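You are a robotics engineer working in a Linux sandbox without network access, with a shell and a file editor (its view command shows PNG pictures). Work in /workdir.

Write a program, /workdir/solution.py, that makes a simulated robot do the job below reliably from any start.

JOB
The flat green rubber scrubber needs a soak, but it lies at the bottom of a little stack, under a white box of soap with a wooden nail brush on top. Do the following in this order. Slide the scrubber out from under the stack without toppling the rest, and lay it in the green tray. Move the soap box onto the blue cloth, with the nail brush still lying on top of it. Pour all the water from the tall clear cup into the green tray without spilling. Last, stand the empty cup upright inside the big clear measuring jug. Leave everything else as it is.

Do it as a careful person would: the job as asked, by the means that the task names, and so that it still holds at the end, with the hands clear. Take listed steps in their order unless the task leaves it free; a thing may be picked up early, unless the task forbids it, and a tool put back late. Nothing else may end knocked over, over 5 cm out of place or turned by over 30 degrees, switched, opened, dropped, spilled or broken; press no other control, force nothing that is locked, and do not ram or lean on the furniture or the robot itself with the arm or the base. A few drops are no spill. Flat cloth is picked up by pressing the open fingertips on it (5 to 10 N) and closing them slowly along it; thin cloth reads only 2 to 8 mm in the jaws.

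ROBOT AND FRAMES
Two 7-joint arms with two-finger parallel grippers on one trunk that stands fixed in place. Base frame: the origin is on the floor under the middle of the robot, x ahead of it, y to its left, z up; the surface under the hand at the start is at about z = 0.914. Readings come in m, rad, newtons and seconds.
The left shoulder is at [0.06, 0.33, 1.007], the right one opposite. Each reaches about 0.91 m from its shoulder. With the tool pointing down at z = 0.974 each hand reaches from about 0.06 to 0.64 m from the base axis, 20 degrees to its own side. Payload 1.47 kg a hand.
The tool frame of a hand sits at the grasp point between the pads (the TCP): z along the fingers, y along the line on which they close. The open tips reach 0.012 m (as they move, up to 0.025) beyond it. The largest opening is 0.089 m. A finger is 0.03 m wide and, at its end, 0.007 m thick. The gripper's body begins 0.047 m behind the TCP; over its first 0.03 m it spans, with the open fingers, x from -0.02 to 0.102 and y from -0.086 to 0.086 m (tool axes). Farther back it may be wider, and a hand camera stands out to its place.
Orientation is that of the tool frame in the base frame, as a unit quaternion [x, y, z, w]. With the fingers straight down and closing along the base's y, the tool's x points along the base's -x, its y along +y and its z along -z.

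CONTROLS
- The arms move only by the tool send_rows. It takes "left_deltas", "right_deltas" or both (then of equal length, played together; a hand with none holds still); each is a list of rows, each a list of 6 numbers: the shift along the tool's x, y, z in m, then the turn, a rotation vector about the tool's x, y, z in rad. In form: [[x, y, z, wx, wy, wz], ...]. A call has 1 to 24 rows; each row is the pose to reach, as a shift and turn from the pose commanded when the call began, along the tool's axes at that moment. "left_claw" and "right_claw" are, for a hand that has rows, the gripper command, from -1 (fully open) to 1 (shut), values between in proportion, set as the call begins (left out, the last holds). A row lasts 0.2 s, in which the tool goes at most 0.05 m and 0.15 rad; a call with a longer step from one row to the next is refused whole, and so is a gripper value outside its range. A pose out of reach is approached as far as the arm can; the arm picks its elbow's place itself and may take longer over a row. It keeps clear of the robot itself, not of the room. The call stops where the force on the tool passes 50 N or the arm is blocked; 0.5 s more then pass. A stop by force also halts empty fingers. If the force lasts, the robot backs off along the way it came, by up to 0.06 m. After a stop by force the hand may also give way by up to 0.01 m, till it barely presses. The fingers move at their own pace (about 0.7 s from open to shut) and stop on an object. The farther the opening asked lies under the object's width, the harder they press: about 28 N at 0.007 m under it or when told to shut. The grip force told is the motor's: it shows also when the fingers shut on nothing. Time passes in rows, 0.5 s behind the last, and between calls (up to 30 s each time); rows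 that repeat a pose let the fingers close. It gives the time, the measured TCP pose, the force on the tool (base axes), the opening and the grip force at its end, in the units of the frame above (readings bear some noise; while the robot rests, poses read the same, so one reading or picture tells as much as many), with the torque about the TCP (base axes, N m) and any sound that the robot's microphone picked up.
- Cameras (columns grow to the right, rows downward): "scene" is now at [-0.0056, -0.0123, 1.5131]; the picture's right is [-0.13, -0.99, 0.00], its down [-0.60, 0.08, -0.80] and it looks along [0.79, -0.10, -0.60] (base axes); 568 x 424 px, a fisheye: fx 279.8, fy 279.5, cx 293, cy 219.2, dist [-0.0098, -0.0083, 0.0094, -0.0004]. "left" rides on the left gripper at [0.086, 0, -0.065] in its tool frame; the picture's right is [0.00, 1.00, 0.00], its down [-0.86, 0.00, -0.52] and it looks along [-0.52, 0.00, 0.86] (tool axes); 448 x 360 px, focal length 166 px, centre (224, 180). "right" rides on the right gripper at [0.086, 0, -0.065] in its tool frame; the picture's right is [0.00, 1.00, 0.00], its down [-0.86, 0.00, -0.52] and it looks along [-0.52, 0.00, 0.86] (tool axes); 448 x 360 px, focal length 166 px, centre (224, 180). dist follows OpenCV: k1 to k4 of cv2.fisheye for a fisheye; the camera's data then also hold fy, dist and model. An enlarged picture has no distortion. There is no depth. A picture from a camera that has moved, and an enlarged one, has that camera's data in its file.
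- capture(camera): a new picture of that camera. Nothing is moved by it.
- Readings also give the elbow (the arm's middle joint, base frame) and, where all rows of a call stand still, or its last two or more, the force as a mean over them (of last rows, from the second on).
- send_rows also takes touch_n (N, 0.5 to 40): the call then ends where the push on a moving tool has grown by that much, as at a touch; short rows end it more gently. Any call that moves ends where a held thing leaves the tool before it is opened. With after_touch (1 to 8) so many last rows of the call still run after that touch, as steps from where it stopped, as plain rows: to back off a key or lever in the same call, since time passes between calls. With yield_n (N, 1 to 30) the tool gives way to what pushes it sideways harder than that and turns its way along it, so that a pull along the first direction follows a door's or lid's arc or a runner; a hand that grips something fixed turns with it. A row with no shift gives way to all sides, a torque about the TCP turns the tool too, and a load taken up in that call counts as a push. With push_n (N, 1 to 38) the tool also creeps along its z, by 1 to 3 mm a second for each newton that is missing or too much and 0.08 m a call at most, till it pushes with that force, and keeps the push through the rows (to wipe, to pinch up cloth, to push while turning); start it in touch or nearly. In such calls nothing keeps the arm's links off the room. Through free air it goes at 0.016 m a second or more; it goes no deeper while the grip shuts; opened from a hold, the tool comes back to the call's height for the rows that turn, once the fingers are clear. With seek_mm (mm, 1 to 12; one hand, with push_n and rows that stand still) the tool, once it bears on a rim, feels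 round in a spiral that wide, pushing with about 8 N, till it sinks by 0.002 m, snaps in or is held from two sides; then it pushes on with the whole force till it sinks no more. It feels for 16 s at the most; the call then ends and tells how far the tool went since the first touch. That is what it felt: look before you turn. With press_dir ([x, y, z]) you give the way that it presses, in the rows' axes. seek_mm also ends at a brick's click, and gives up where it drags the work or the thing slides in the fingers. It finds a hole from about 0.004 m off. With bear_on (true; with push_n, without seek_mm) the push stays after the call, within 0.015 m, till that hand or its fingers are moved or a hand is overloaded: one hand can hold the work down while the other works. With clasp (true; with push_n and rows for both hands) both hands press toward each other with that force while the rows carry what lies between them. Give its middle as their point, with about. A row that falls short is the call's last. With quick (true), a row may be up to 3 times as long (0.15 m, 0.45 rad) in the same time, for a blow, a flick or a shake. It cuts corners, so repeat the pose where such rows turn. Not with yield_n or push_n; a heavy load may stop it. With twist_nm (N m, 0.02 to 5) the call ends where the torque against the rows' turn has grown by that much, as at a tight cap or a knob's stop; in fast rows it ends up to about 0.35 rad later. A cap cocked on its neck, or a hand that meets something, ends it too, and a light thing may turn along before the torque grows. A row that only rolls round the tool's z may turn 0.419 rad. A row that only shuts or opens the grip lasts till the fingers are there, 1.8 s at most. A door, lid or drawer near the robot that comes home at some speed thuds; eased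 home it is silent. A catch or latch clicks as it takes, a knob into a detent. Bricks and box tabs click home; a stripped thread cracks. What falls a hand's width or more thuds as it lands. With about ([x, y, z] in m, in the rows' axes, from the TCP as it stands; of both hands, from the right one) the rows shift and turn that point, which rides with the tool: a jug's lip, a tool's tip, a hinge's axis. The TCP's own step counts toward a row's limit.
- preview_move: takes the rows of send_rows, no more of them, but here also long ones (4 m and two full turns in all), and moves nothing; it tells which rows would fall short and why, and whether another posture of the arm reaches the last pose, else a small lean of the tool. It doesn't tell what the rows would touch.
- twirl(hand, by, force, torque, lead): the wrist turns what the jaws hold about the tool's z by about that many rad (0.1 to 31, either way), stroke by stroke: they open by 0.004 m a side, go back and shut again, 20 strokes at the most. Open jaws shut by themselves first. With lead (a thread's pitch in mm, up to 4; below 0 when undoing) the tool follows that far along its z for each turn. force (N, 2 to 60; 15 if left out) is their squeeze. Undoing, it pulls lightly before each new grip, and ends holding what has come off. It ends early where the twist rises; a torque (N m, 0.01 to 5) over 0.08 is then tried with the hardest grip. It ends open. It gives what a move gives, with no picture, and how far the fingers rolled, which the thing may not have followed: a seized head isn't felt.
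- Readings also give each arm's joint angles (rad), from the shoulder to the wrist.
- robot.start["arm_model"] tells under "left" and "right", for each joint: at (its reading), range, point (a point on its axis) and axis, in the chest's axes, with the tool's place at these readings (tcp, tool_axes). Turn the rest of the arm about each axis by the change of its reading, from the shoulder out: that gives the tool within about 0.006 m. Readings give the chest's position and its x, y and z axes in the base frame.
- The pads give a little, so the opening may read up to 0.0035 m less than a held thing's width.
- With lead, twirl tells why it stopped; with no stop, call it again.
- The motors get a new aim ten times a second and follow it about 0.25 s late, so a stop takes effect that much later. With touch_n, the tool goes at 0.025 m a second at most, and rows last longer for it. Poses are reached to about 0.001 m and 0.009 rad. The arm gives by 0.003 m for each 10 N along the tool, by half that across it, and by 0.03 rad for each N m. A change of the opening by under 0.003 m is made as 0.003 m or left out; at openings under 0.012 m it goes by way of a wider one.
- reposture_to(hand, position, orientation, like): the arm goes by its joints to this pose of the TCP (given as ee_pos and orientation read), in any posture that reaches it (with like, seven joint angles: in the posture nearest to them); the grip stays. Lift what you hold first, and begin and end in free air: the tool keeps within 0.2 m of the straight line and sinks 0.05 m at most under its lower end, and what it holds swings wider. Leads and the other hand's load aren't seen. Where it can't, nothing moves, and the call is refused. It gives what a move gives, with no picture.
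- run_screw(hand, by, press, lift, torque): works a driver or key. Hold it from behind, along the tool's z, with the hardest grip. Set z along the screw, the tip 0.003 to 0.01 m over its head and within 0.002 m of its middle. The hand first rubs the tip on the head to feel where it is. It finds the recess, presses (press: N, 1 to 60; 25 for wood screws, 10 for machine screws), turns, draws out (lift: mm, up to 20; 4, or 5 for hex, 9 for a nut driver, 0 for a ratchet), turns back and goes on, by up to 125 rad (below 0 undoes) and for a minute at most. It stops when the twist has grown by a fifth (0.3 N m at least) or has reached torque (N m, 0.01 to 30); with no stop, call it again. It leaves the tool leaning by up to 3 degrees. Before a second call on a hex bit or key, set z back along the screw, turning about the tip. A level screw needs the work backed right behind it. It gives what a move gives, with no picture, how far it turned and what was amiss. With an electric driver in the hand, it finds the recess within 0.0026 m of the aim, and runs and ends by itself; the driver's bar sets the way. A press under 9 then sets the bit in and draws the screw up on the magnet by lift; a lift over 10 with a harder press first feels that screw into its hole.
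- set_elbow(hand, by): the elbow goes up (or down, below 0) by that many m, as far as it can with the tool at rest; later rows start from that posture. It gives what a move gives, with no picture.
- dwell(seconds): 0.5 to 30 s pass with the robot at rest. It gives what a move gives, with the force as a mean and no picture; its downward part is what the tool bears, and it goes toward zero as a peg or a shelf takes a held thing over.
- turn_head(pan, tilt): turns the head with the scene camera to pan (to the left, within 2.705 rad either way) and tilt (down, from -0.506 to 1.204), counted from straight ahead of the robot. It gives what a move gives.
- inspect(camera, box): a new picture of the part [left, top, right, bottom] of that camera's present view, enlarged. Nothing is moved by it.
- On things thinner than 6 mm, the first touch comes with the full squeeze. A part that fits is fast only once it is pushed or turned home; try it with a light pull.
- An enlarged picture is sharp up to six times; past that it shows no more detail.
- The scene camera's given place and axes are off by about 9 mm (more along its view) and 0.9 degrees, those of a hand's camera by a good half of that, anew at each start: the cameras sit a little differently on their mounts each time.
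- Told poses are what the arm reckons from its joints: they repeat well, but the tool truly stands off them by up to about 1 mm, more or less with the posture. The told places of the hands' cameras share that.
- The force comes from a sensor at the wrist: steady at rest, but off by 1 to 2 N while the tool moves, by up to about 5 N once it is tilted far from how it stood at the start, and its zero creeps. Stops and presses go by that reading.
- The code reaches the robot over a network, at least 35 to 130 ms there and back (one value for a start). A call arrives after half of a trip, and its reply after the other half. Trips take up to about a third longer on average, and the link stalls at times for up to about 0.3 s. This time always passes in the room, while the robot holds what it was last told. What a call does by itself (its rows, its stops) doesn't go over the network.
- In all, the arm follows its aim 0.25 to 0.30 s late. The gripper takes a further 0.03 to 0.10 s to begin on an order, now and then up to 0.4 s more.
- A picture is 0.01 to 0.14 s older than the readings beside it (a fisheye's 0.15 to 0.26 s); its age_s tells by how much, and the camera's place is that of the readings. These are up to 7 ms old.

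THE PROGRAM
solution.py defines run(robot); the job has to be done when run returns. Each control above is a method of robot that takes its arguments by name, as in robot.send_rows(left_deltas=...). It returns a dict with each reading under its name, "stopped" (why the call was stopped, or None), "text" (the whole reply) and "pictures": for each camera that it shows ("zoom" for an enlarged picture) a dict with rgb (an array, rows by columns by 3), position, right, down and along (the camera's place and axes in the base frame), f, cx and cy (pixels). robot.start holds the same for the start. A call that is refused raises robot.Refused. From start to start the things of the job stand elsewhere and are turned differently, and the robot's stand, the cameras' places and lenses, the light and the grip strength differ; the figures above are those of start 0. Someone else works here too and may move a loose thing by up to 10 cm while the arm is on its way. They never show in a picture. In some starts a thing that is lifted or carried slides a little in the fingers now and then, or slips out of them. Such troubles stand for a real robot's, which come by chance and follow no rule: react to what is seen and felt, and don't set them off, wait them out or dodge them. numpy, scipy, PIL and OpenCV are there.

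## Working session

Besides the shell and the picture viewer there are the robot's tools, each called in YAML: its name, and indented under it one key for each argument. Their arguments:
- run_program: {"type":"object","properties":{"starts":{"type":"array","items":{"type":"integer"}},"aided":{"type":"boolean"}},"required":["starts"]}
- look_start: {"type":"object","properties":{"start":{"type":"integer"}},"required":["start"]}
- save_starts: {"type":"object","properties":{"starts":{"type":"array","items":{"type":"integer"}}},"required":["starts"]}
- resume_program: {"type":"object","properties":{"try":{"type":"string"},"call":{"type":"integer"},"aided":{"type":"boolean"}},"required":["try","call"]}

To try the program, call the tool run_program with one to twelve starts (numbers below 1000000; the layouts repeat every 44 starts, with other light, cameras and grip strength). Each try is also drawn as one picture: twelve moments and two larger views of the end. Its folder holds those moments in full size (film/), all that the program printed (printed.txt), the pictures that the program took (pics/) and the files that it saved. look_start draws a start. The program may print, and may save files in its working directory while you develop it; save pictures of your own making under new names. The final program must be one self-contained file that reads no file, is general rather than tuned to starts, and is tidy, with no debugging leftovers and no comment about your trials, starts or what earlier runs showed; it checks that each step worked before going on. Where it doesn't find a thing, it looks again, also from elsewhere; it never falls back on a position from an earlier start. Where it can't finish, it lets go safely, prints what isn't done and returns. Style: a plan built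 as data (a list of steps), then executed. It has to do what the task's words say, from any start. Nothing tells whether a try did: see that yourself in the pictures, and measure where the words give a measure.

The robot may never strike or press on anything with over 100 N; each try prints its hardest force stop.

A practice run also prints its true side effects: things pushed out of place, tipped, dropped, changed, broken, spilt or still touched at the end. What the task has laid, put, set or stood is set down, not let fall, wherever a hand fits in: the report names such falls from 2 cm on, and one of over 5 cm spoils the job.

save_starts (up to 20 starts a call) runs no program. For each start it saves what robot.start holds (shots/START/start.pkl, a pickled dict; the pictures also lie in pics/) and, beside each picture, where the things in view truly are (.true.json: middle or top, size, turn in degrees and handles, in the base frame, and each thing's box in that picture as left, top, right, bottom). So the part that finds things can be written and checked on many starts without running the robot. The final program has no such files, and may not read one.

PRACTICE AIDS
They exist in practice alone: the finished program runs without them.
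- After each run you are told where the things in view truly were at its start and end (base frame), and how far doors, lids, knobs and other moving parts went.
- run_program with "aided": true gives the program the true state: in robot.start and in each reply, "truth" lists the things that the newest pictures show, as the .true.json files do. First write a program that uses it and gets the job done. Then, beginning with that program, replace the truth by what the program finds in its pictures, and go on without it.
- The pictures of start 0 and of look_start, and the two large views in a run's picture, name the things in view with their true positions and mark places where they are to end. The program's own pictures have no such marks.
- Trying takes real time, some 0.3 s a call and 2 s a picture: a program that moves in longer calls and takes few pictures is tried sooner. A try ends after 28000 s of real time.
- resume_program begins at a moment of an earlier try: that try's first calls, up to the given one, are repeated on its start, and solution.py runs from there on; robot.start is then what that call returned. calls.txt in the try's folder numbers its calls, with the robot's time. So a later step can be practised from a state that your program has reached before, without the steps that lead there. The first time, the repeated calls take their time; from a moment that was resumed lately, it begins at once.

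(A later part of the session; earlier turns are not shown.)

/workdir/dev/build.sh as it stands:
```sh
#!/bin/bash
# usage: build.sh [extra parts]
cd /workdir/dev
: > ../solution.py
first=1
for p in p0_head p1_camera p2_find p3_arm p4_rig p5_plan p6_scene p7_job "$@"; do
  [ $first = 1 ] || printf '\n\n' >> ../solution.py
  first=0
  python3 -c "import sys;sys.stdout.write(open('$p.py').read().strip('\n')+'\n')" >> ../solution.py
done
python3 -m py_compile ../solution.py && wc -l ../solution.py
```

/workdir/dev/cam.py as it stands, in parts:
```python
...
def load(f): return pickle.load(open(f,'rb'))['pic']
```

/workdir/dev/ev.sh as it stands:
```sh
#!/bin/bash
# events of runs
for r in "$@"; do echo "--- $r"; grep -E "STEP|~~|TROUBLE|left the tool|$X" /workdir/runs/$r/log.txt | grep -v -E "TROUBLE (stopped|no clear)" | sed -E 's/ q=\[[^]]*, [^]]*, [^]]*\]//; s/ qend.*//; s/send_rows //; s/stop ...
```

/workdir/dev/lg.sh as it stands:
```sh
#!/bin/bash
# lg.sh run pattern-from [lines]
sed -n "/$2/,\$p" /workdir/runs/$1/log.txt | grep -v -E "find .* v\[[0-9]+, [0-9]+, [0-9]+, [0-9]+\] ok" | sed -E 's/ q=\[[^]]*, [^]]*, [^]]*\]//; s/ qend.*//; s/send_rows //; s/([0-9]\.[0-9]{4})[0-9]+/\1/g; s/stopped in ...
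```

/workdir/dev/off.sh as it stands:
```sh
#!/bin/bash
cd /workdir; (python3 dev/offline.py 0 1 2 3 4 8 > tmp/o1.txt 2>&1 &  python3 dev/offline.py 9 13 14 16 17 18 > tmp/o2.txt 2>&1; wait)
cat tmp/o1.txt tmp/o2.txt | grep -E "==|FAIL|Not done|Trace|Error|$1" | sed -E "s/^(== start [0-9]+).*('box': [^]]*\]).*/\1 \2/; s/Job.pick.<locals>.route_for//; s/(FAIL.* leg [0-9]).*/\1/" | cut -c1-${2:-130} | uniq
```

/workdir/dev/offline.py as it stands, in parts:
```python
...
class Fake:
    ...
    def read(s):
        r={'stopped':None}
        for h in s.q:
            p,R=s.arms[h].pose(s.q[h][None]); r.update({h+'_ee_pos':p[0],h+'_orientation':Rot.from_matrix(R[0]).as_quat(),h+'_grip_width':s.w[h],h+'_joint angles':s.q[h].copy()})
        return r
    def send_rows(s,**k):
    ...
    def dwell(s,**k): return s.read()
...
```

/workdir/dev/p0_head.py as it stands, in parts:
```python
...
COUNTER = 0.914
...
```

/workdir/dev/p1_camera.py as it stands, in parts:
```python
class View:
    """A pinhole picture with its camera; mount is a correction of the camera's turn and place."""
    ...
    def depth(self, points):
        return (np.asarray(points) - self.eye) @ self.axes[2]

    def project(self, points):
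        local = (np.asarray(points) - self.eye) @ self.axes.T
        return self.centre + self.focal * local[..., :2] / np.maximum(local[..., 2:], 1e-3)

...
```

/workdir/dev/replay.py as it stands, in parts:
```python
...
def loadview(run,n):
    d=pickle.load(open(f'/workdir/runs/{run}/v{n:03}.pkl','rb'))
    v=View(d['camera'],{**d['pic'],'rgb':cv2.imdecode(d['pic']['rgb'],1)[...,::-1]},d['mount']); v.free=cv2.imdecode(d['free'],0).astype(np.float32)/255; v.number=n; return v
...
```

```bash
cd /workdir; dev/build.sh log; cat dev/offline.py; timeout 500 dev/off.sh 'zzz'
```

```text
1680 ../solution.py
"""dry run of the plan on the arm model: python3 dev/offline.py starts..."""
import sys,json,pickle,time,glob,os
exec(''.join(open(f'/workdir/dev/{p}.py').read()+'\n\n' for p in 'p0_head p1_camera p2_find p3_arm p4_rig p5_plan p6_scene p7_job'.split()))
NAMES={'silicone scrubber':'scrubber','soap box':'box','peg tray':'tray','face cloth':'cloth','tall plastic cup':'cup','jug':'jug'}
def layout(s):
    T=[]
    for f in glob.glob(f'/workdir/shots/{s}/pics/*.true.json'): T+=json.load(open(f))['things']
    if os.path.exists(f'/workdir/runs/009_start{s}/truth.pkl'): T+=pickle.load(open(f'/workdir/runs/009_start{s}/truth.pkl','rb'))
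    o={}; socks=[]
    for t in T:
        k=NAMES.get(t['name'])
        if k: o[k]=np.array([*t.get('centre',t.get('top'))[:2],0 if k in('cup','jug','cloth') else wrap(t.get('yaw',0)+90,180)])
        if 'sock' in t['name']: socks.append(t['centre'])
    return o,socks
class Fake:
    class Refused(Exception): pass
    def __init__(s,st):
        s.arms={h:Arm(st['arm_model'][h],np.array(st['chest position'])) for h in HANDS}; s.q={h:np.array(st[h+'_joint angles']) for h in HANDS}; s.w={h:WIDEST for h in HANDS}; s.start={**st,**s.read()}; s.start['pictures']=st['pictures']; s.f=-3
    def read(s):
        r={'stopped':None}
        for h in s.q:
            p,R=s.arms[h].pose(s.q[h][None]); r.update({h+'_ee_pos':p[0],h+'_orientation':Rot.from_matrix(R[0]).as_quat(),h+'_grip_width':s.w[h],h+'_joint angles':s.q[h].copy()})
        return r
    def send_rows(s,**k):
        for h in s.q:
            if h+'_claw' in k: s.w[h]=(1-k[h+'_claw'])/2*WIDEST; s.w[h]+=0.012*(s.w[h]<0.063)
            if h+'_deltas' in k:
                p,R=s.arms[h].pose(s.q[h][None]); D=np.array(k[h+'_deltas']); assert len(D)<=24
                E=np.vstack([np.zeros(6),D]); assert np.linalg.norm(np.diff(E[:,:3],axis=0),axis=1).max()<0.05 and (Rot.from_rotvec(E[:-1,3:]).inv()*Rot.from_rotvec(E[1:,3:])).magnitude().max()<0.15
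                for row in D:
                    q,e=s.arms[h].track(s.q[h][None],p+R[0]@row[:3],R@Rot.from_rotvec(row[3:]).as_matrix(),4); s.q[h]=q[0]
        return s.read()
    def reposture_to(s,hand,position,orientation,like):
        s.q[hand]=s.arms[hand].track(np.array([like]),np.array([position]),Rot.from_quat([orientation]).as_matrix(),5)[0][0]; return s.read()
    def dwell(s,**k): return s.read()
def lower(self,hand,depth):
    pos,rot=self.aims[hand]; self.move(hand,pos-UP*(depth-SLACK),rot); return True
Rig.face_counter=lambda s:None
Rig.lower=lower
W=[3]
def weight(self,hand): W[0]-=1; return W[0]
Rig.weight=weight
def survey(self):
    o,socks=CUR
    for k,v in o.items(): self.things[k].pose=v.copy()
    self.front_edge=EDGE; plan=grid(*FLOOR_PLAN); self.clutter=Clutter(np.maximum(np.min([np.linalg.norm(plan[...,:2]-c[:2],axis=2) for c in socks+[[2,2]]],0)-0.045,0))
Scene.survey=survey
def find(self,name,views,**kw):
    if name=='cup' and self.things['jug'].level(self.things['cup'].base())<0: return False
    return True
Vessel.rim_strength=lambda *a:0; Job.cup_in_jug=lambda s:s.cup_lowered; Rig.look=lambda *a:None; Scene.find=find; Scene.overview=lambda s:[1]; Scene.sight=lambda s,h,n:0
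_choose=Planner.choose
def choose(self,hand,route_for,options,bodies,swing=False,strict=True,limit=np.inf):
    t=time.time(); name=getattr(route_for,'__qualname__',None) or route_for.func.__qualname__
    try: key,q=_choose(self,hand,route_for,options,bodies,swing,strict,limit)
    except Trouble:
        least,keys,index=self.last; print('   FAIL',hand,name,'leg',index,{k:f'{(v>0).mean():.2f}/{v.max():.3f}' for k,v in least.items() if (v<=0).any()}); raise
    least,keys,best,cost,n,qe=self.last
    wanted={"reach": 0.0015, "range": 0.3, "stretch": 0.4, "pace": 0.25,'room':.025,'other arm':.03,**{k:b.wanted for k,b in bodies.items()}}
    if VERB and (swing or VERB>1 or cost>3): print(f'   {hand:5} {name.split(".")[1][:8]:8} {json.dumps(key,default=float)} c={cost:.2f} {n}/{len(keys)} {time.time()-t:.1f}s',{k:round(float(v[best]),3) for k,v in least.items() if v[best]<wanted[k]*.8})
    return key,q
Planner.choose=choose
VERB=int(os.environ.get('V',1))
if __name__=='__main__':
    for s in map(int,sys.argv[1:]):
        CUR=layout(s); print('== start',s,{k:np.round(v,2).tolist() for k,v in CUR[0].items()})
        if len(CUR[0])<6: continue
        EDGE=CUR[0]['box'][0]-0.2
        ATTEMPTS=2; run(Fake(pickle.load(open(f'/workdir/shots/{s}/start.pkl','rb'))))
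== start 0 'box': [0.51, -0.16, 0.0]
== start 1 'box': [0.51, -0.1, 0.0]
   FAIL right  leg 6
   FAIL left  leg 4
   FAIL right  leg 6
   FAIL left  leg 4
Not done: stand the cup in the jug
== start 2 'box': [0.56, -0.1, 0.0]
== start 3 'box': [0.51, -0.16, 0.0]
== start 4 'box': [0.56, -0.16, 0.0]
   FAIL left  leg 1
   FAIL right  leg 4
== start 8 'box': [0.51, -0.2, 0.0]
   FAIL left  leg 3
== start 9 'box': [0.51, -0.2, 0.0]
   FAIL left  leg 3
== start 13 'box': [0.46, -0.16, 0.0]
== start 14 'box': [0.56, -0.1, 0.0]
== start 16 'box': [0.51, -0.1, 0.0]
== start 17 'box': [0.51, -0.16, 0.0]
== start 18 'box': [0.56, -0.16, 0.0]
   FAIL left  leg 1
   FAIL right  leg 4
```

run_program:
  starts: [20,21,22,23,24,25]
  aided: false

```text
start 20: the program ran to its end; ended at 609 s after 348 calls; force stops 0; side effects: none; picture: runs/026_start20/film.png
truly, at the start (base frame, m): silicone scrubber middle [0.5, -0.149, 0.921], turned -90.0 degrees; peg tray top [0.397, 0.054, 0.918], turned -8.0 degrees; soap box middle [0.509, -0.155, 0.944], turned -90.0 degrees; face cloth middle [0.731, 0.078, 0.917], its own corners [[0.596, 0.216, 0.918], [0.593, -0.046, 0.917], [0.858, -0.054, 0.916], [0.862, 0.209, 0.919]], 100% lying open; tall plastic cup middle [0.373, 0.524, 0.987], turned 98.0 degrees; peg tray middle [0.397, 0.054, 0.934], turned -8.0 degrees; jug top [0.413, -0.374, 0.918], turned -147.0 degrees; nail brush middle [0.509, -0.155, 0.978], turned -90.0 degrees; measuring jug middle [0.401, -0.382, 0.986], turned -147.0 degrees; sink stopper middle [0.62, 0.28, 0.928], turned -90.0 degrees; striped sport socks middle [0.65, -0.27, 0.941]; striped sport socks middle [0.66, -0.15, 0.941]
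truly, at the end (base frame, m): silicone scrubber middle [0.396, 0.055, 0.925], turned -91.0 degrees; peg tray top [0.397, 0.054, 0.918], turned -8.0 degrees; soap box middle [0.733, 0.077, 0.936], turned -39.0 degrees; face cloth middle [0.731, 0.078, 0.917], its own corners [[0.596, 0.216, 0.918], [0.593, -0.046, 0.917], [0.858, -0.054, 0.916], [0.862, 0.209, 0.919]], 100% lying open; tall plastic cup middle [0.412, -0.372, 0.991], turned 0.0 degrees; peg tray middle [0.397, 0.054, 0.934], turned -8.0 degrees; jug top [0.413, -0.373, 0.918], turned -147.0 degrees; measuring jug middle [0.401, -0.381, 0.986], turned -147.0 degrees; worn sponge middle [0.624, -0.505, 0.925]; sponge middle [0.66, 0.4, 0.93]; sink stopper middle [0.62, 0.28, 0.928], turned -90.0 degrees; striped sport socks middle [0.65, -0.27, 0.941]; powder scoop middle [0.77, -0.45, 0.935], turned -10.0 degrees; scrubbing brush middle [0.79, 0.383, 0.956], turned -82.0 degrees
truly, parts that move: tumble dryer program dial turns from 0 (shut) to 315 (open) degrees: 0 at the start, 0 to 0 on the way, 0 at the end; tumble dryer water tank slides from 0 (shut) to 200 (open) mm: 0 at the start, 0 to 0 on the way, 0 at the end; top drawer slides from 0 (shut) to 420 (open) mm: 0 at the start, 0 to 0 on the way, 0 at the end; kitchen scale tare button slides from 0 (shut) to 2 (open) mm: -0 at the start, -0 to -0 on the way, -0 at the end; tumble dryer power button slides from 0 (shut) to 2 (open) mm: -0 at the start, -0 to -0 on the way, -0 at the end; spray bottle trigger turns from 0 (shut) to 20 (open) degrees: -0 at the start, -0 to -0 on the way, -0 at the end; washer start button slides from 0 (shut) to 3 (open) mm: -0 at the start, -0 to -0 on the way, -0 at the end
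lay the scrubber in the tray: stopped in row 7 (right hand): the held thing left the tool; the commanded pose is now the measured one
lay the scrubber in the tray: the scrubber has been moved
The job is done.

start 21: the program ran to its end; ended at 498 s after 282 calls; force stops 0; side effects: none; picture: runs/026_start21/film.png
truly, at the start (base frame, m): silicone scrubber middle [0.5, -0.149, 0.921], turned -90.0 degrees; peg tray top [0.415, 0.179, 0.918], turned -95.0 degrees; soap box middle [0.509, -0.155, 0.944], turned -90.0 degrees; face cloth middle [0.731, 0.078, 0.917], its own corners [[0.596, 0.216, 0.918], [0.593, -0.047, 0.917], [0.858, -0.054, 0.916], [0.862, 0.208, 0.919]], 100% lying open; tall plastic cup middle [0.46, 0.495, 0.987], turned -20.0 degrees; peg tray middle [0.415, 0.179, 0.934], turned -95.0 degrees; jug top [0.467, -0.402, 0.918], turned -9.0 degrees; nail brush middle [0.509, -0.155, 0.978], turned -90.0 degrees; measuring jug middle [0.481, -0.404, 0.986], turned -9.0 degrees; striped sport socks middle [0.66, -0.15, 0.941]; striped sport socks middle [0.65, -0.27, 0.941]
truly, at the end (base frame, m): silicone scrubber middle [0.415, 0.178, 0.925], turned -94.0 degrees; peg tray top [0.415, 0.179, 0.918], turned -95.0 degrees; soap box middle [0.734, 0.076, 0.936], turned -13.0 degrees; face cloth middle [0.732, 0.078, 0.917], its own corners [[0.596, 0.216, 0.918], [0.593, -0.047, 0.917], [0.858, -0.054, 0.916], [0.862, 0.208, 0.919]], 100% lying open; tall plastic cup middle [0.466, -0.406, 0.991], turned -42.0 degrees; peg tray middle [0.415, 0.179, 0.934], turned -95.0 degrees; jug top [0.465, -0.404, 0.918], turned -10.0 degrees; measuring jug middle [0.48, -0.407, 0.986], turned -10.0 degrees; worn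 sponge middle [0.624, -0.505, 0.925]; sponge middle [0.66, 0.4, 0.93]; sink stopper middle [0.62, 0.28, 0.928], turned -90.0 degrees; striped sport socks middle [0.65, -0.27, 0.941]; powder scoop middle [0.77, -0.45, 0.935], turned -10.0 degrees; scrubbing brush middle [0.79, 0.383, 0.956], turned -82.0 degrees
truly, parts that move: tumble dryer program dial turns from 0 (shut) to 315 (open) degrees: 0 at the start, 0 to 0 on the way, 0 at the end; tumble dryer water tank slides from 0 (shut) to 200 (open) mm: 0 at the start, 0 to 0 on the way, 0 at the end; top drawer slides from 0 (shut) to 420 (open) mm: 0 at the start, 0 to 0 on the way, 0 at the end; kitchen scale tare button slides from 0 (shut) to 2 (open) mm: -0 at the start, -0 to -0 on the way, -0 at the end; tumble dryer power button slides from 0 (shut) to 2 (open) mm: -0 at the start, -0 to -0 on the way, -0 at the end; tumble dryer start button slides from 0 (shut) to 2 (open) mm: -0 at the start, -0 to -0 on the way, -0 at the end; spray bottle trigger turns from 0 (shut) to 20 (open) degrees: -0 at the start, -0 to -0 on the way, -0 at the end; washer start button slides from 0 (shut) to 3 (open) mm: -0 at the start, -0 to -0 on the way, -0 at the end
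The job is done.

start 22: the program ran to its end; ended at 580 s after 330 calls; force stops 0; side effects: none; picture: runs/026_start22/film.png
truly, at the start (base frame, m): silicone scrubber middle [0.55, -0.149, 0.921], turned -90.0 degrees; peg tray top [0.462, 0.095, 0.918], turned 144.0 degrees; soap box middle [0.559, -0.155, 0.944], turned -90.0 degrees; face cloth middle [0.781, 0.078, 0.917], its own corners [[0.646, 0.216, 0.918], [0.643, -0.047, 0.917], [0.908, -0.054, 0.916], [0.912, 0.208, 0.919]], 100% lying open; tall plastic cup middle [0.492, 0.35, 0.987], turned 128.0 degrees; peg tray middle [0.462, 0.095, 0.934], turned 144.0 degrees; jug top [0.516, -0.547, 0.918], turned 160.0 degrees; nail brush middle [0.559, -0.155, 0.978], turned -90.0 degrees
truly, at the end (base frame, m): silicone scrubber middle [0.461, 0.096, 0.925], turned -92.0 degrees; peg tray top [0.462, 0.095, 0.918], turned 144.0 degrees; soap box middle [0.733, 0.075, 0.936], turned -12.0 degrees; face cloth middle [0.781, 0.078, 0.917], its own corners [[0.646, 0.216, 0.918], [0.643, -0.047, 0.917], [0.908, -0.054, 0.916], [0.912, 0.208, 0.919]], 100% lying open; tall plastic cup middle [0.527, -0.549, 0.991], turned 87.0 degrees; peg tray middle [0.462, 0.095, 0.934], turned 144.0 degrees; jug top [0.525, -0.546, 0.918], turned 159.0 degrees; measuring jug middle [0.512, -0.541, 0.986], turned 159.0 degrees; worn sponge middle [0.674, -0.505, 0.925]; sponge middle [0.71, 0.4, 0.93]; sink stopper middle [0.67, 0.28, 0.928], turned -90.0 degrees; striped sport socks middle [0.7, -0.27, 0.941]
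truly, parts that move: tumble dryer program dial turns from 0 (shut) to 315 (open) degrees: 0 at the start, 0 to 0 on the way, 0 at the end; tumble dryer water tank slides from 0 (shut) to 200 (open) mm: 0 at the start, 0 to 0 on the way, 0 at the end; top drawer slides from 0 (shut) to 420 (open) mm: 0 at the start, 0 to 0 on the way, 0 at the end; kitchen scale tare button slides from 0 (shut) to 2 (open) mm: -0 at the start, -0 to -0 on the way, -0 at the end; tumble dryer start button slides from 0 (shut) to 2 (open) mm: -0 at the start, -0 to -0 on the way, -0 at the end; tumble dryer power button slides from 0 (shut) to 2 (open) mm: -0 at the start, -0 to -0 on the way, -0 at the end; spray bottle trigger turns from 0 (shut) to 20 (open) degrees: -0 at the start, -0 to -0 on the way, -0 at the end
lay the scrubber in the tray: the scrubber has been moved
The job is done.

start 23: the program ran to its end; ended at 477 s after 269 calls; force stops 0; side effects: none; picture: runs/026_start23/film.png
truly, at the start (base frame, m): silicone scrubber middle [0.5, -0.149, 0.921], turned -90.0 degrees; peg tray top [0.431, 0.038, 0.918], turned -166.0 degrees; soap box middle [0.509, -0.155, 0.944], turned -90.0 degrees; face cloth middle [0.731, 0.078, 0.917], its own corners [[0.596, 0.216, 0.918], [0.593, -0.047, 0.917], [0.858, -0.054, 0.916], [0.862, 0.208, 0.919]], 100% lying open; tall plastic cup middle [0.435, 0.458, 0.987], turned -139.0 degrees; peg tray middle [0.431, 0.038, 0.934], turned -166.0 degrees; jug top [0.426, -0.451, 0.918], turned 7.0 degrees; nail brush middle [0.509, -0.155, 0.978], turned -90.0 degrees; measuring jug middle [0.44, -0.449, 0.986], turned 7.0 degrees; striped sport socks middle [0.66, -0.15, 0.941]; striped sport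 socks middle [0.65, -0.27, 0.941]; sink stopper middle [0.62, 0.28, 0.928], turned -90.0 degrees
truly, at the end (base frame, m): silicone scrubber middle [0.431, 0.039, 0.925], turned -90.0 degrees; peg tray top [0.431, 0.038, 0.918], turned -166.0 degrees; soap box middle [0.735, 0.076, 0.936], turned -15.0 degrees; face cloth middle [0.731, 0.078, 0.917], its own corners [[0.596, 0.216, 0.918], [0.593, -0.047, 0.917], [0.858, -0.054, 0.916], [0.862, 0.208, 0.919]], 100% lying open; tall plastic cup middle [0.428, -0.455, 0.991], turned -159.0 degrees; peg tray middle [0.431, 0.038, 0.934], turned -166.0 degrees; jug top [0.426, -0.453, 0.918], turned 7.0 degrees; measuring jug middle [0.441, -0.451, 0.986], turned 7.0 degrees; worn sponge middle [0.624, -0.505, 0.925]; sponge middle [0.66, 0.4, 0.93]; sink stopper middle [0.62, 0.28, 0.928], turned -90.0 degrees; striped sport socks middle [0.65, -0.27, 0.941]; powder scoop middle [0.77, -0.45, 0.935], turned -10.0 degrees; scrubbing brush middle [0.79, 0.383, 0.956], turned -82.0 degrees
truly, parts that move: tumble dryer program dial turns from 0 (shut) to 315 (open) degrees: 0 at the start, 0 to 0 on the way, 0 at the end; tumble dryer water tank slides from 0 (shut) to 200 (open) mm: 0 at the start, 0 to 0 on the way, 0 at the end; top drawer slides from 0 (shut) to 420 (open) mm: 0 at the start, 0 to 0 on the way, 0 at the end; kitchen scale tare button slides from 0 (shut) to 2 (open) mm: -0 at the start, -0 to -0 on the way, -0 at the end; tumble dryer start button slides from 0 (shut) to 2 (open) mm: -0 at the start, -0 to -0 on the way, -0 at the end; tumble dryer power button slides from 0 (shut) to 2 (open) mm: -0 at the start, -0 to -0 on the way, -0 at the end; spray bottle trigger turns from 0 (shut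) to 20 (open) degrees: -0 at the start, -0 to -0 on the way, -0 at the end
The job is done.

start 24: the program ran to its end; ended at 479 s after 269 calls; force stops 0; side effects: none; picture: runs/026_start24/film.png
truly, at the start (base frame, m): silicone scrubber middle [0.5, -0.199, 0.921], turned -90.0 degrees; peg tray top [0.461, -0.053, 0.918], turned 6.0 degrees; soap box middle [0.509, -0.205, 0.944], turned -90.0 degrees; face cloth middle [0.731, 0.028, 0.917], its own corners [[0.596, 0.166, 0.918], [0.593, -0.096, 0.917], [0.858, -0.104, 0.916], [0.862, 0.159, 0.919]], 100% lying open; tall plastic cup middle [0.513, 0.326, 0.987], turned -85.0 degrees; peg tray middle [0.461, -0.053, 0.934], turned 6.0 degrees; jug top [0.402, -0.564, 0.918], turned -83.0 degrees; nail brush middle [0.509, -0.205, 0.978], turned -90.0 degrees; measuring jug middle [0.404, -0.579, 0.986], turned -83.0 degrees
truly, at the end (base frame, m): silicone scrubber middle [0.46, -0.051, 0.925], turned -90.0 degrees; peg tray top [0.461, -0.053, 0.918], turned 6.0 degrees; soap box middle [0.682, 0.027, 0.936], turned -140.0 degrees; face cloth middle [0.731, 0.028, 0.917], its own corners [[0.596, 0.166, 0.918], [0.593, -0.096, 0.917], [0.858, -0.104, 0.916], [0.862, 0.159, 0.919]], 100% lying open; tall plastic cup middle [0.402, -0.562, 0.991], turned -85.0 degrees; peg tray middle [0.461, -0.053, 0.934], turned 6.0 degrees; jug top [0.402, -0.564, 0.918], turned -83.0 degrees; measuring jug middle [0.404, -0.579, 0.986], turned -83.0 degrees; worn sponge middle [0.624, -0.555, 0.925]; striped sport socks middle [0.65, -0.32, 0.941]; sponge middle [0.66, 0.35, 0.93]; sink stopper middle [0.62, 0.23, 0.928], turned -90.0 degrees; striped sport socks middle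 [0.66, -0.2, 0.941]; powder scoop middle [0.77, -0.5, 0.935], turned -10.0 degrees; scrubbing brush middle [0.79, 0.333, 0.956], turned -82.0 degrees
truly, parts that move: tumble dryer water tank slides from 0 (shut) to 200 (open) mm: 0 at the start, 0 to 0 on the way, 0 at the end; top drawer slides from 0 (shut) to 420 (open) mm: 0 at the start, 0 to 0 on the way, 0 at the end; kitchen scale tare button slides from 0 (shut) to 2 (open) mm: -0 at the start, -0 to -0 on the way, -0 at the end; tumble dryer program dial turns from 0 (shut) to 315 (open) degrees: 0 at the start, 0 to 0 on the way, 0 at the end; tumble dryer start button slides from 0 (shut) to 2 (open) mm: -0 at the start, -0 to -0 on the way, -0 at the end; tumble dryer power button slides from 0 (shut) to 2 (open) mm: -0 at the start, -0 to -0 on the way, -0 at the end; spray bottle trigger turns from 0 (shut) to 20 (open) degrees: -0 at the start, -0 to -0 on the way, -0 at the end
The job is done.

start 25: the program ran to its end; ended at 490 s after 269 calls; force stops 0; side effects: none; picture: runs/026_start25/film.png
truly, at the start (base frame, m): silicone scrubber middle [0.5, -0.149, 0.921], turned -90.0 degrees; peg tray top [0.422, 0.081, 0.918], turned -149.0 degrees; soap box middle [0.509, -0.155, 0.944], turned -90.0 degrees; face cloth middle [0.731, 0.078, 0.917], its own corners [[0.596, 0.216, 0.918], [0.593, -0.047, 0.917], [0.858, -0.054, 0.916], [0.862, 0.208, 0.919]], 100% lying open; tall plastic cup middle [0.557, 0.526, 0.987], turned -145.0 degrees; peg tray middle [0.422, 0.081, 0.934], turned -149.0 degrees; jug top [0.393, -0.439, 0.918], turned -100.0 degrees; nail brush middle [0.509, -0.155, 0.978], turned -90.0 degrees
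truly, at the end (base frame, m): silicone scrubber middle [0.42, 0.081, 0.925], turned -91.0 degrees; peg tray top [0.422, 0.081, 0.918], turned -149.0 degrees; soap box middle [0.733, 0.076, 0.936], turned -23.0 degrees; face cloth middle [0.731, 0.078, 0.917], its own corners [[0.596, 0.216, 0.918], [0.593, -0.047, 0.917], [0.858, -0.054, 0.916], [0.862, 0.208, 0.919]], 100% lying open; tall plastic cup middle [0.391, -0.438, 0.991], turned -145.0 degrees; peg tray middle [0.422, 0.081, 0.934], turned -149.0 degrees; jug top [0.393, -0.439, 0.918], turned -100.0 degrees; measuring jug middle [0.39, -0.453, 0.986], turned -100.0 degrees; worn sponge middle [0.624, -0.505, 0.925]; sponge middle [0.66, 0.4, 0.93]; sink stopper middle [0.62, 0.28, 0.928], turned -90.0 degrees; striped sport socks middle [0.65, -0.27, 0.941]; powder scoop middle [0.77, -0.45, 0.935], turned -10.0 degrees; scrubbing brush middle [0.79, 0.383, 0.956], turned -82.0 degrees
truly, parts that move: tumble dryer program dial turns from 0 (shut) to 315 (open) degrees: 0 at the start, 0 to 0 on the way, 0 at the end; tumble dryer water tank slides from 0 (shut) to 200 (open) mm: 0 at the start, 0 to 0 on the way, 0 at the end; top drawer slides from 0 (shut) to 420 (open) mm: 0 at the start, 0 to 0 on the way, 0 at the end; kitchen scale tare button slides from 0 (shut) to 2 (open) mm: -0 at the start, -0 to -0 on the way, -0 at the end; tumble dryer start button slides from 0 (shut) to 2 (open) mm: -0 at the start, -0 to -0 on the way, -0 at the end; tumble dryer power button slides from 0 (shut) to 2 (open) mm: -0 at the start, -0 to -0 on the way, -0 at the end; spray bottle trigger turns from 0 (shut) to 20 (open) degrees: -0 at the start, -0 to -0 on the way, -0 at the end; washer start button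 slides from 0 (shut) to 3 (open) mm: -0 at the start, -0 to -0 on the way, -0 at the end
The job is done.
```

```bash
cd /workdir; X="rim|PLANFAIL" N=14 dev/ev.sh 026_start2{0,1,2,3,4,5}; ls runs/026_start20 | grep -v "^v" ; ls runs/026_start20/film
```

```text
--- 026_start20
== STEP lay the scrubber
116 t=198.3 right 9r at [0.4019, -0.1541, 0.9973] F[0.1, 0.0, -0.2] w=0.0475 STOP 7 (right hand) OUT
  !! TROUBLE the scrubber has been moved
== STEP stand the cup in
  rim [(127, 1.44), (128, 0.88)]
--- 026_start21
== STEP stand the cup in
  rim [(97, 1.24), (98, 1.42)]
--- 026_start22
== STEP lay the scrubber
  !! TROUBLE the scrubber has been moved
== STEP move the soap bo
  PLANFAIL left Job.pick.<locals>.route_for leg 1 {'reach': '0.00/-0.002', 'stretch': '0.43/0.124'}
  PLANFAIL right Job.pick.<locals>.route_for leg 4 {'reach': '0.00/-0.026', 'range': '0.82/0.706', 'stretch': '0.50/0.295', 'pace'
== STEP stand the cup in
  rim [(117, 0.77), (118, 1.28)]
--- 026_start23
== STEP stand the cup in
  rim [(93, 1.18), (94, 1.48)]
--- 026_start24
== STEP move the soap bo
  PLANFAIL left Job.pick.<locals>.route_for leg 1 {'reach': '0.17/0.001', 'stretch': '0.30/0.158'}
== STEP stand the cup in
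  rim [(93, 0.93), (94, 0.62)]
--- 026_start25
== STEP stand the cup in
  rim [(93, 1.33), (94, 1.11)]
calls.txt
clutter.png
film
film.png
finds.pkl
log.txt
pics
printed.txt
solution.py
00_0s.png
01_23s.png
02_67s.png
03_94s.png
04_128s.png
05_164s.png
06_194s.png
07_247s.png
08_313s.png
09_409s.png
10_485s.png
11_609s.png
```

View /workdir/runs/026_start22/film.png

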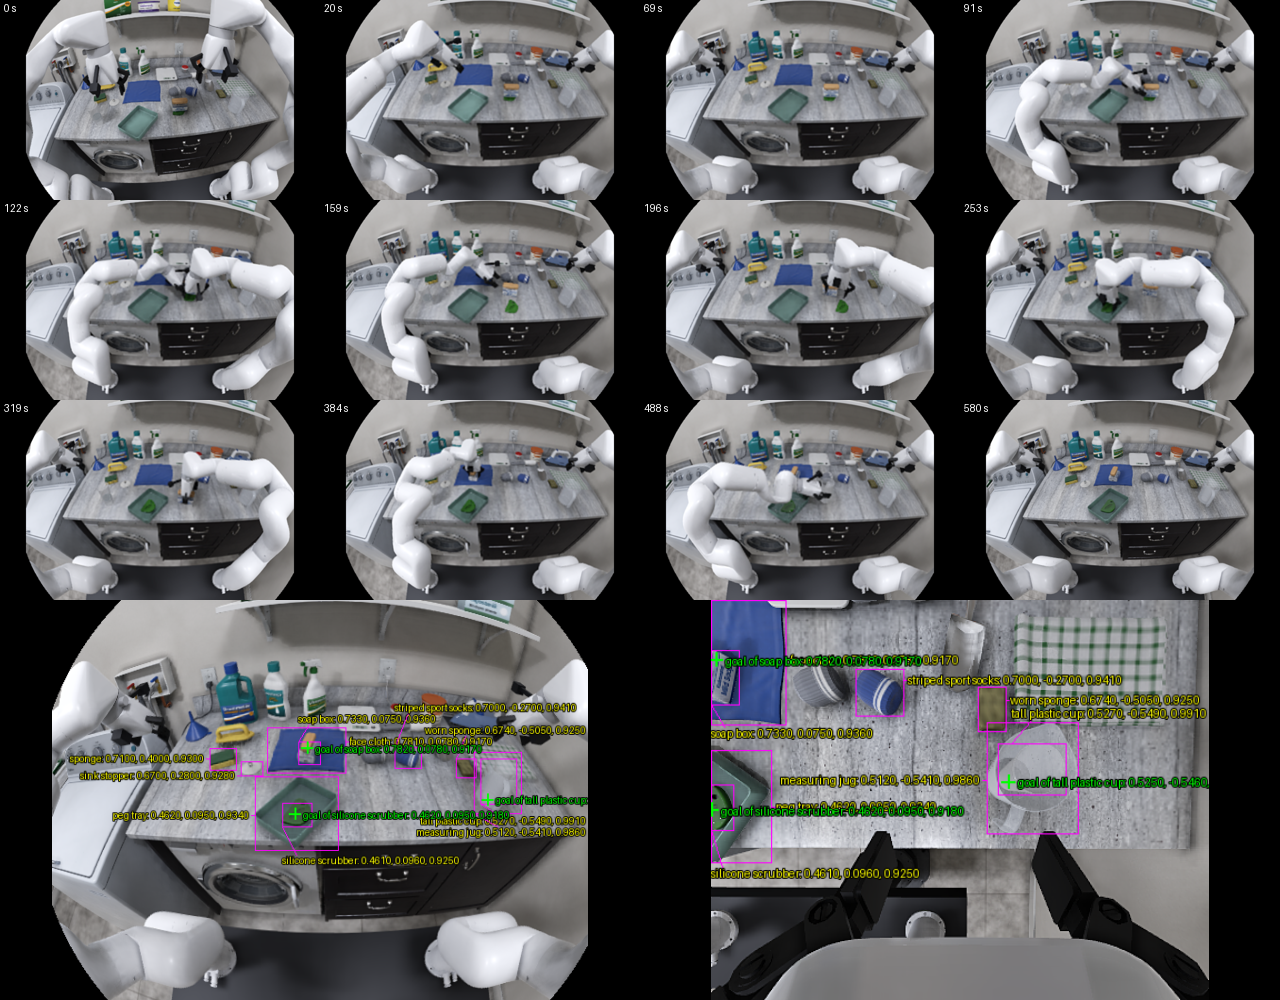

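```bash
cd /workdir; cat > dev/endview.py <<'EOF'
"""endview.py out run... : box, tray and jug in the last views of each run"""
import sys,glob,pickle,re,numpy as np,cv2
exec(open('/workdir/dev/p0_head.py').read()+'\n\n'+open('/workdir/dev/p1_camera.py').read())
cols=[]
for run in sys.argv[2:]:
    d=f'/workdir/runs/{run}'; log=open(d+'/log.txt').read()
    def last(n):
        m=re.findall(rf'find {n} v\[([0-9, ]+)\] ok \[([-0-9.]+), ([-0-9.]+)',log); return (float(m[-1][1]),float(m[-1][2])) if m else (0.5,0)
    files=sorted(glob.glob(d+'/v*.pkl'))[-6:]; V=[]
    for f in files:
        p=pickle.load(open(f,'rb')); pic={**p['pic'],'rgb':cv2.imdecode(p['pic']['rgb'],1)[...,::-1]}; V.append(View(p['camera'],pic,p['mount']))
    tiles=[]
    for n,z,r in(('box',.035,.085),('tray',.02,.135),('jug',.08,.12)):
        P=np.array([*last(n),COUNTER+z])
        def sc(v):
            px=v.project(P); return -np.abs((px-[v.width/2,v.height/2])/[v.width,v.height]).max() if v.depth(P)>0 and v.camera=='scene' else -9
        v=max(V,key=sc); px=v.project(P); h=r*v.focal/v.depth(P); s=100/h
        M=np.array([[s,0,100-s*px[0]],[0,s,100-s*px[1]]]); tiles.append(cv2.warpAffine(v.rgb.astype(np.uint8)[...,::-1].copy(),M,(200,200),flags=cv2.INTER_CUBIC))
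    t=np.vstack(tiles); cv2.putText(t,run[4:],(3,14),0,.5,(0,255,255),1); cols.append(t)
cv2.imwrite(sys.argv[1],np.hstack(cols))
EOF
python3 dev/endview.py tmp/e.png 026_start2{0,1,2,3,4,5}; dev/lg.sh 026_start22 "STEP stand" 50 | grep -v -E "plan |reposture" | tail -28
```

```text
== STEP stand the cup in the jug
  find cup v[103, 104] ok [0.514, -0.12, -40.096] q=[np.float64(0.82)]  1.3s
291 t=514.0 right 4r at [0.5139, -0.1202, 1.1181] F[0.2, 0.1, 0.1] w=0.0887 
  find cup v[105, 106] ok [0.513, -0.12, -40.096] q=[np.float64(0.83)]  1.0s
295 t=518.8 right 9r at [0.5126, -0.1206, 1.0911] F[-0.1, -0.2, 0.3] w=0.0887 
  find cup v[107, 108] ok [0.513, -0.121, -40.096] q=[np.float64(0.86)]  0.7s
299 t=523.4 right 9r at [0.5128, -0.1213, 1.063] F[-0.1, -0.3, 0.0] w=0.0887 
  find cup v[109, 110] ok [0.513, -0.12, -40.096] q=[np.float64(0.83)]  1.0s
303 t=528.8 right 12r at [0.5134, -0.1202, 1.0389] F[0.2, 0.3, -0.1] w=0.0887 
304 t=529.8 right 1r at [0.5134, -0.1203, 1.0391] F[0.2, -0.1, 0.6] w=0.0733 
306 t=533.0 right 7r at [0.5135, -0.1205, 1.1188] F[0.2, 0.3, -0.4] w=0.0733 
307 t=537.8 right 21r at [0.5141, -0.376, 1.1188] F[-0.1, 0.1, -0.4] w=0.0733 
308 t=540.5 right 10r at [0.5141, -0.3755, 1.2291] F[0.2, -0.1, -0.3] w=0.0733 
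309 t=544.1 right 15r at [0.5144, -0.5455, 1.2286] F[0.3, -0.3, -0.2] w=0.0733 
  find jug v[111, 112] ok [0.518, -0.549, 0.0] q=[np.float64(0.78)]  1.1s
313 t=547.5 right 2r at [0.5179, -0.5489, 1.2293] F[0.3, -0.1, -0.6] w=0.0733 
314 t=554.8 right 24r at [0.518, -0.5487, 1.0835] F[0.3, 0.0, -0.3] w=0.0733 
315 t=560.2 right 24r at [0.5179, -0.5489, 1.0474] F[0.3, 0.2, -0.3] w=0.0733 
316 t=562.0 right 24r at [0.5181, -0.5489, 1.0431] F[0.0, -0.1, 0.8] w=0.0733 STOP 6 (right hand): touch
317 t=563.0 right 1r at [0.5182, -0.5488, 1.0426] F[0.5, 0.4, -0.7] w=0.0808 
319 t=566.8 right 10r at [0.5178, -0.5489, 1.123] F[0.0, 0.2, 0.2] w=0.0816 
320 t=568.2 right 4r at [0.518, -0.549, 1.1743] F[0.2, -0.3, 0.0] w=0.0816 
321 t=569.2 right 1r at [0.518, -0.549, 1.1741] F[0.0, 0.0, 0.4] w=0.0887 
  find cup v[113, 114, 115, 116] NOT FOUND [0.634, -0.128, 0.0] q=[np.float64(0.29), np.float64(0.37)]  1.9s
  rim [(117, 0.77), (118, 1.28)]
```

View /workdir/tmp/e.png

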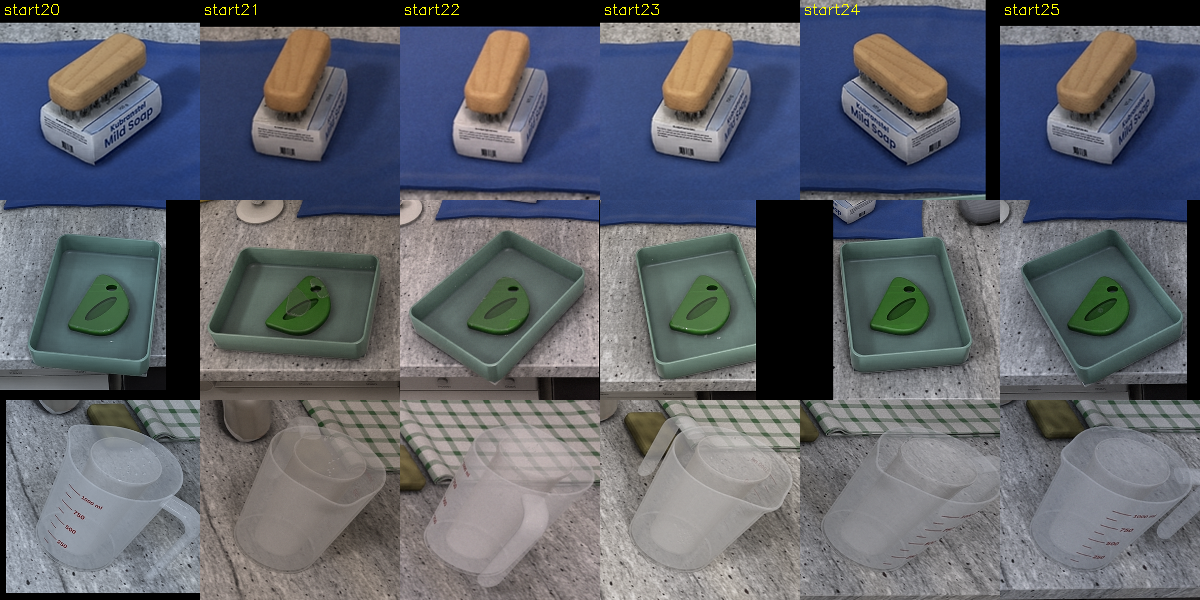

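```bash
cd /workdir; sed -n '/STEP stand/,$p' runs/026_start22/log.txt | grep -E "plan |reposture|find jug|^31[4-9]|^32[0-3]" | cut -c1-260; grep "find jug" runs/026_start22/log.txt | cut -c1-70 | uniq -f 6 | head -20
```

```text
  plan right pick [[0.0, 90], [-40.09560174171268]] c=0.45 443/525 3.9s {'jug': 0.019, 'cup': 0.027, 'handle': 0.029} qend [-0.32, 0.08, -0.13, 1.73, 0.01, 1.33, -0.45]
287 t=509.9 reposture_to right 0r at [0.5131, -0.1189, 1.1741] F[0.3, 0.2, 0.3] w=0.0887 q=[0.22, 0.16, 0.25, 1.25, -0.04, 1.74, 0.46] 
  plan right stand_cup [-40.09560174171268] c=0.37 7/7 0.1s {'jug': 0.019, 'handle': 0.029} qend [-0.27, 0.08, -0.18, 1.73, 0.01, 1.33, -0.45]
  find jug v[111, 112] ok [0.518, -0.549, 0.0] q=[np.float64(0.78)]  1.1s
314 t=554.8 send_rows right 24r at [0.518, -0.5487, 1.0835] F[0.3, 0.0, -0.3] w=0.0733 q=[-0.28, 0.1, -0.18, 1.58, 0.02, 1.46, -0.46] 
315 t=560.2 send_rows right 24r at [0.5179, -0.5489, 1.0474] F[0.3, 0.2, -0.3] w=0.0733 q=[-0.28, 0.1, -0.18, 1.7, 0.02, 1.35, -0.46] 
316 t=562.0 send_rows right 24r at [0.5181, -0.5489, 1.0431] F[0.0, -0.1, 0.8] w=0.0733 q=[-0.28, 0.1, -0.18, 1.7, 0.02, 1.34, -0.46] stopped in row 6 (right hand): the force on the tool changed by as much as was asked; the commanded pose now l
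317 t=563.0 send_rows right 1r at [0.5182, -0.5488, 1.0426] F[0.5, 0.4, -0.7] w=0.0808 q=[-0.28, 0.1, -0.18, 1.71, 0.02, 1.34, -0.46] 
  plan right withdraw [0.08, 0.6] c=2.25 9/9 0.1s {'jug': 0.005, 'cup': 0.008, 'handle': 0.002} qend [-0.3, 0.2, -0.18, 1.2, 0.04, 1.75, -0.47]
319 t=566.8 send_rows right 10r at [0.5178, -0.5489, 1.123] F[0.0, 0.2, 0.2] w=0.0816 q=[-0.29, 0.13, -0.18, 1.44, 0.02, 1.58, -0.46] 
320 t=568.2 send_rows right 4r at [0.518, -0.549, 1.1743] F[0.2, -0.3, 0.0] w=0.0816 q=[-0.3, 0.2, -0.18, 1.2, 0.04, 1.75, -0.47] 
321 t=569.2 send_rows right 1r at [0.518, -0.549, 1.1741] F[0.0, 0.0, 0.4] w=0.0887 q=[-0.3, 0.2, -0.18, 1.2, 0.04, 1.75, -0.47] 
323 t=572.0 reposture_to right 0r at [0.4495, -0.4398, 1.2196] F[0.0, -0.4, -0.4] w=0.0887 q=[-0.02, -0.58, -0.22, 2.02, -0.0, 1.18, -0.24] 
  find jug v[113, 114, 115, 116] ok [0.528, -0.548, 0.0] q=[np.float64(0.74)]  0.9s
  find jug v[7, 8, 9, 10] ok [0.518, -0.549, 0.0] q=[np.float64(0.76)]
  find jug v[11, 12, 13, 14] ok [0.514, -0.544, 0.0] q=[np.float64(0.7
  find jug v[33, 34, 35, 36] ok [0.514, -0.545, 0.0] q=[np.float64(0.7
  find jug v[45, 46, 47, 48] ok [0.515, -0.546, 0.0] q=[np.float64(0.7
  find jug v[85, 86, 87, 88] ok [0.514, -0.545, 0.0] q=[np.float64(0.7
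  find jug v[99, 100, 101, 102] ok [0.515, -0.546, 0.0] q=[np.float64(
  find jug v[111, 112] ok [0.518, -0.549, 0.0] q=[np.float64(0.78)]  1
  find jug v[113, 114, 115, 116] ok [0.528, -0.548, 0.0] q=[np.float64
```

```bash
cd /workdir; sed -n 314,326p runs/026_start22/calls.txt | cut -c1-200; cat dev/r2.py; cat > solution.py <<'EOF'
import numpy as np
def run(robot):
    def show(tag):
        r = robot.capture(camera="scene")
        print(tag, [(t["name"][:5], np.round(t.get("centre", t.get("top")), 4).tolist(), t.get("tilt"), t.get("yaw")) for t in r["truth"] if t["name"] in ("jug", "tall plastic cup")])
    show("start")
    r = robot.send_rows(right_deltas=[[0] * 6], right_claw=1 - 2 * 0.0813 / 0.089); robot.dwell(seconds=0.5); show("open")
    for i in range(5):
        r = robot.send_rows(right_deltas=[[0, 0, -0.008, 0, 0, 0]]); print(r["right_ee_pos"], r["right_force"]); show("up")
EOF
```

```text
314 554.8 s send_rows
315 560.2 s send_rows
316 562.0 s send_rows
317 563.0 s send_rows
318 564.1 s dwell
319 566.8 s send_rows
320 568.2 s send_rows
321 569.2 s send_rows
322 570.3 s dwell
323 572.0 s reposture_to
324 573.1 s dwell
325 573.2 s inspect
326 573.3 s inspect
PLAN = [PLAN[0], PLAN[-1]]
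```

resume_program:
  try: "026_start22"
  call: 316
  aided: true

```text
start 22: the program ran to its end; ended at 569 s after 14 calls; force stops 0; side effects: jug was pushed out of place; jug is still touched; picture: runs/027_start22/film.png
truly, at the start (base frame, m): silicone scrubber middle [0.55, -0.149, 0.921], turned -90.0 degrees; peg tray top [0.462, 0.095, 0.918], turned 144.0 degrees; soap box middle [0.559, -0.155, 0.944], turned -90.0 degrees; face cloth middle [0.781, 0.078, 0.917], its own corners [[0.646, 0.216, 0.918], [0.643, -0.047, 0.917], [0.908, -0.054, 0.916], [0.912, 0.208, 0.919]], 100% lying open; tall plastic cup middle [0.492, 0.35, 0.987], turned 128.0 degrees; peg tray middle [0.462, 0.095, 0.934], turned 144.0 degrees; jug top [0.516, -0.547, 0.918], turned 160.0 degrees; nail brush middle [0.559, -0.155, 0.978], turned -90.0 degrees
truly, at the end (base frame, m): silicone scrubber middle [0.461, 0.096, 0.925], turned -92.0 degrees; peg tray top [0.462, 0.095, 0.918], turned 144.0 degrees; soap box middle [0.733, 0.075, 0.936], turned -12.0 degrees; face cloth middle [0.781, 0.078, 0.917], its own corners [[0.646, 0.216, 0.918], [0.643, -0.047, 0.917], [0.908, -0.054, 0.916], [0.912, 0.208, 0.919]], 100% lying open; tall plastic cup middle [0.523, -0.55, 1.026], turned 89.0 degrees; peg tray middle [0.462, 0.095, 0.934], turned 144.0 degrees; jug top [0.528, -0.547, 0.954], turned 161.0 degrees; measuring jug middle [0.508, -0.543, 1.021], turned 161.0 degrees; worn sponge middle [0.674, -0.505, 0.925]; tea towel middle [0.758, -0.72, 0.917], its own corners [[0.644, -0.887, 0.915], [0.649, -0.885, 0.917], [0.648, -0.879, 0.918], [0.648, -0.874, 0.92]], 27% lying open; powder scoop middle [0.82, -0.45, 0.935],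 turned -10.0 degrees; striped sport socks middle [0.7, -0.27, 0.941]; sponge middle [0.71, 0.4, 0.93]; sink stopper middle [0.67, 0.28, 0.928], turned -90.0 degrees
truly, parts that move: tumble dryer program dial turns from 0 (shut) to 315 (open) degrees: 0 at the start, 0 to 0 on the way, 0 at the end; tumble dryer water tank slides from 0 (shut) to 200 (open) mm: 0 at the start, 0 to 0 on the way, 0 at the end; top drawer slides from 0 (shut) to 420 (open) mm: 0 at the start, 0 to 0 on the way, 0 at the end; middle drawer slides from 0 (shut) to 420 (open) mm: 0 at the start, 0 to 0 on the way, 0 at the end
start [('tall ', [0.518, -0.549, 0.991], 0, 88.0), ('jug', [0.516, -0.547, 0.918], None, 160.0)]
open [('tall ', [0.518, -0.55, 0.991], 0, 88.0), ('jug', [0.517, -0.549, 0.918], None, 160.0)]
[0.5174, -0.5489, 1.0495] [0.3, -0.1, -2.2]
up [('tall ', [0.522, -0.55, 0.995], 4, 89.0), ('jug', [0.526, -0.547, 0.922], None, 161.0)]
[0.5178, -0.5489, 1.0581] [0.2, -0.2, -1.9]
up [('tall ', [0.523, -0.55, 1.003], 5, 89.0), ('jug', [0.527, -0.547, 0.93], None, 161.0)]
[0.5179, -0.5492, 1.0665] [0.0, 0.1, -1.9]
up [('tall ', [0.523, -0.55, 1.011], 5, 89.0), ('jug', [0.528, -0.548, 0.938], None, 161.0)]
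[0.5175, -0.5489, 1.0745] [0.1, 0.0, -1.9]
up [('tall ', [0.523, -0.55, 1.019], 5, 89.0), ('jug', [0.528, -0.547, 0.946], None, 161.0)]
[0.5176, -0.5489, 1.082] [0.2, 0.2, -1.9]
up [('tall ', [0.523, -0.55, 1.026], 5, 89.0), ('jug', [0.528, -0.547, 0.954], None, 161.0)]
```

```bash
cd /workdir; cat > solution.py <<'EOF'
import numpy as np
def run(robot):
    def show(tag):
        r = robot.capture(camera="scene")
        print(tag, [(np.round(t.get("centre", t.get("top")), 4).tolist()) for t in r["truth"] if t["name"] in ("jug", "tall plastic cup")])
    def grip(w):
        robot.send_rows(right_deltas=[[0] * 6], right_claw=1 - 2 * w / 0.089); r = robot.dwell(seconds=0.5); return r
    for i in range(7):
        r = grip(0.089); print("z", r["right_ee_pos"][2], "max", r["right_grip_width"], r["right_grip_force"], end=" ")
        r = grip(0.077); r = robot.send_rows(right_deltas=[[0, 0, -0.004, 0, 0, 0]] * 2); print(r["right_grip_width"], r["right_force"], end=" "); show("")
    robot.send_rows(right_deltas=[[0, 0, -0.02 * i, 0, 0, 0] for i in range(1, 5)])
EOF
```

```text
(no output)
```

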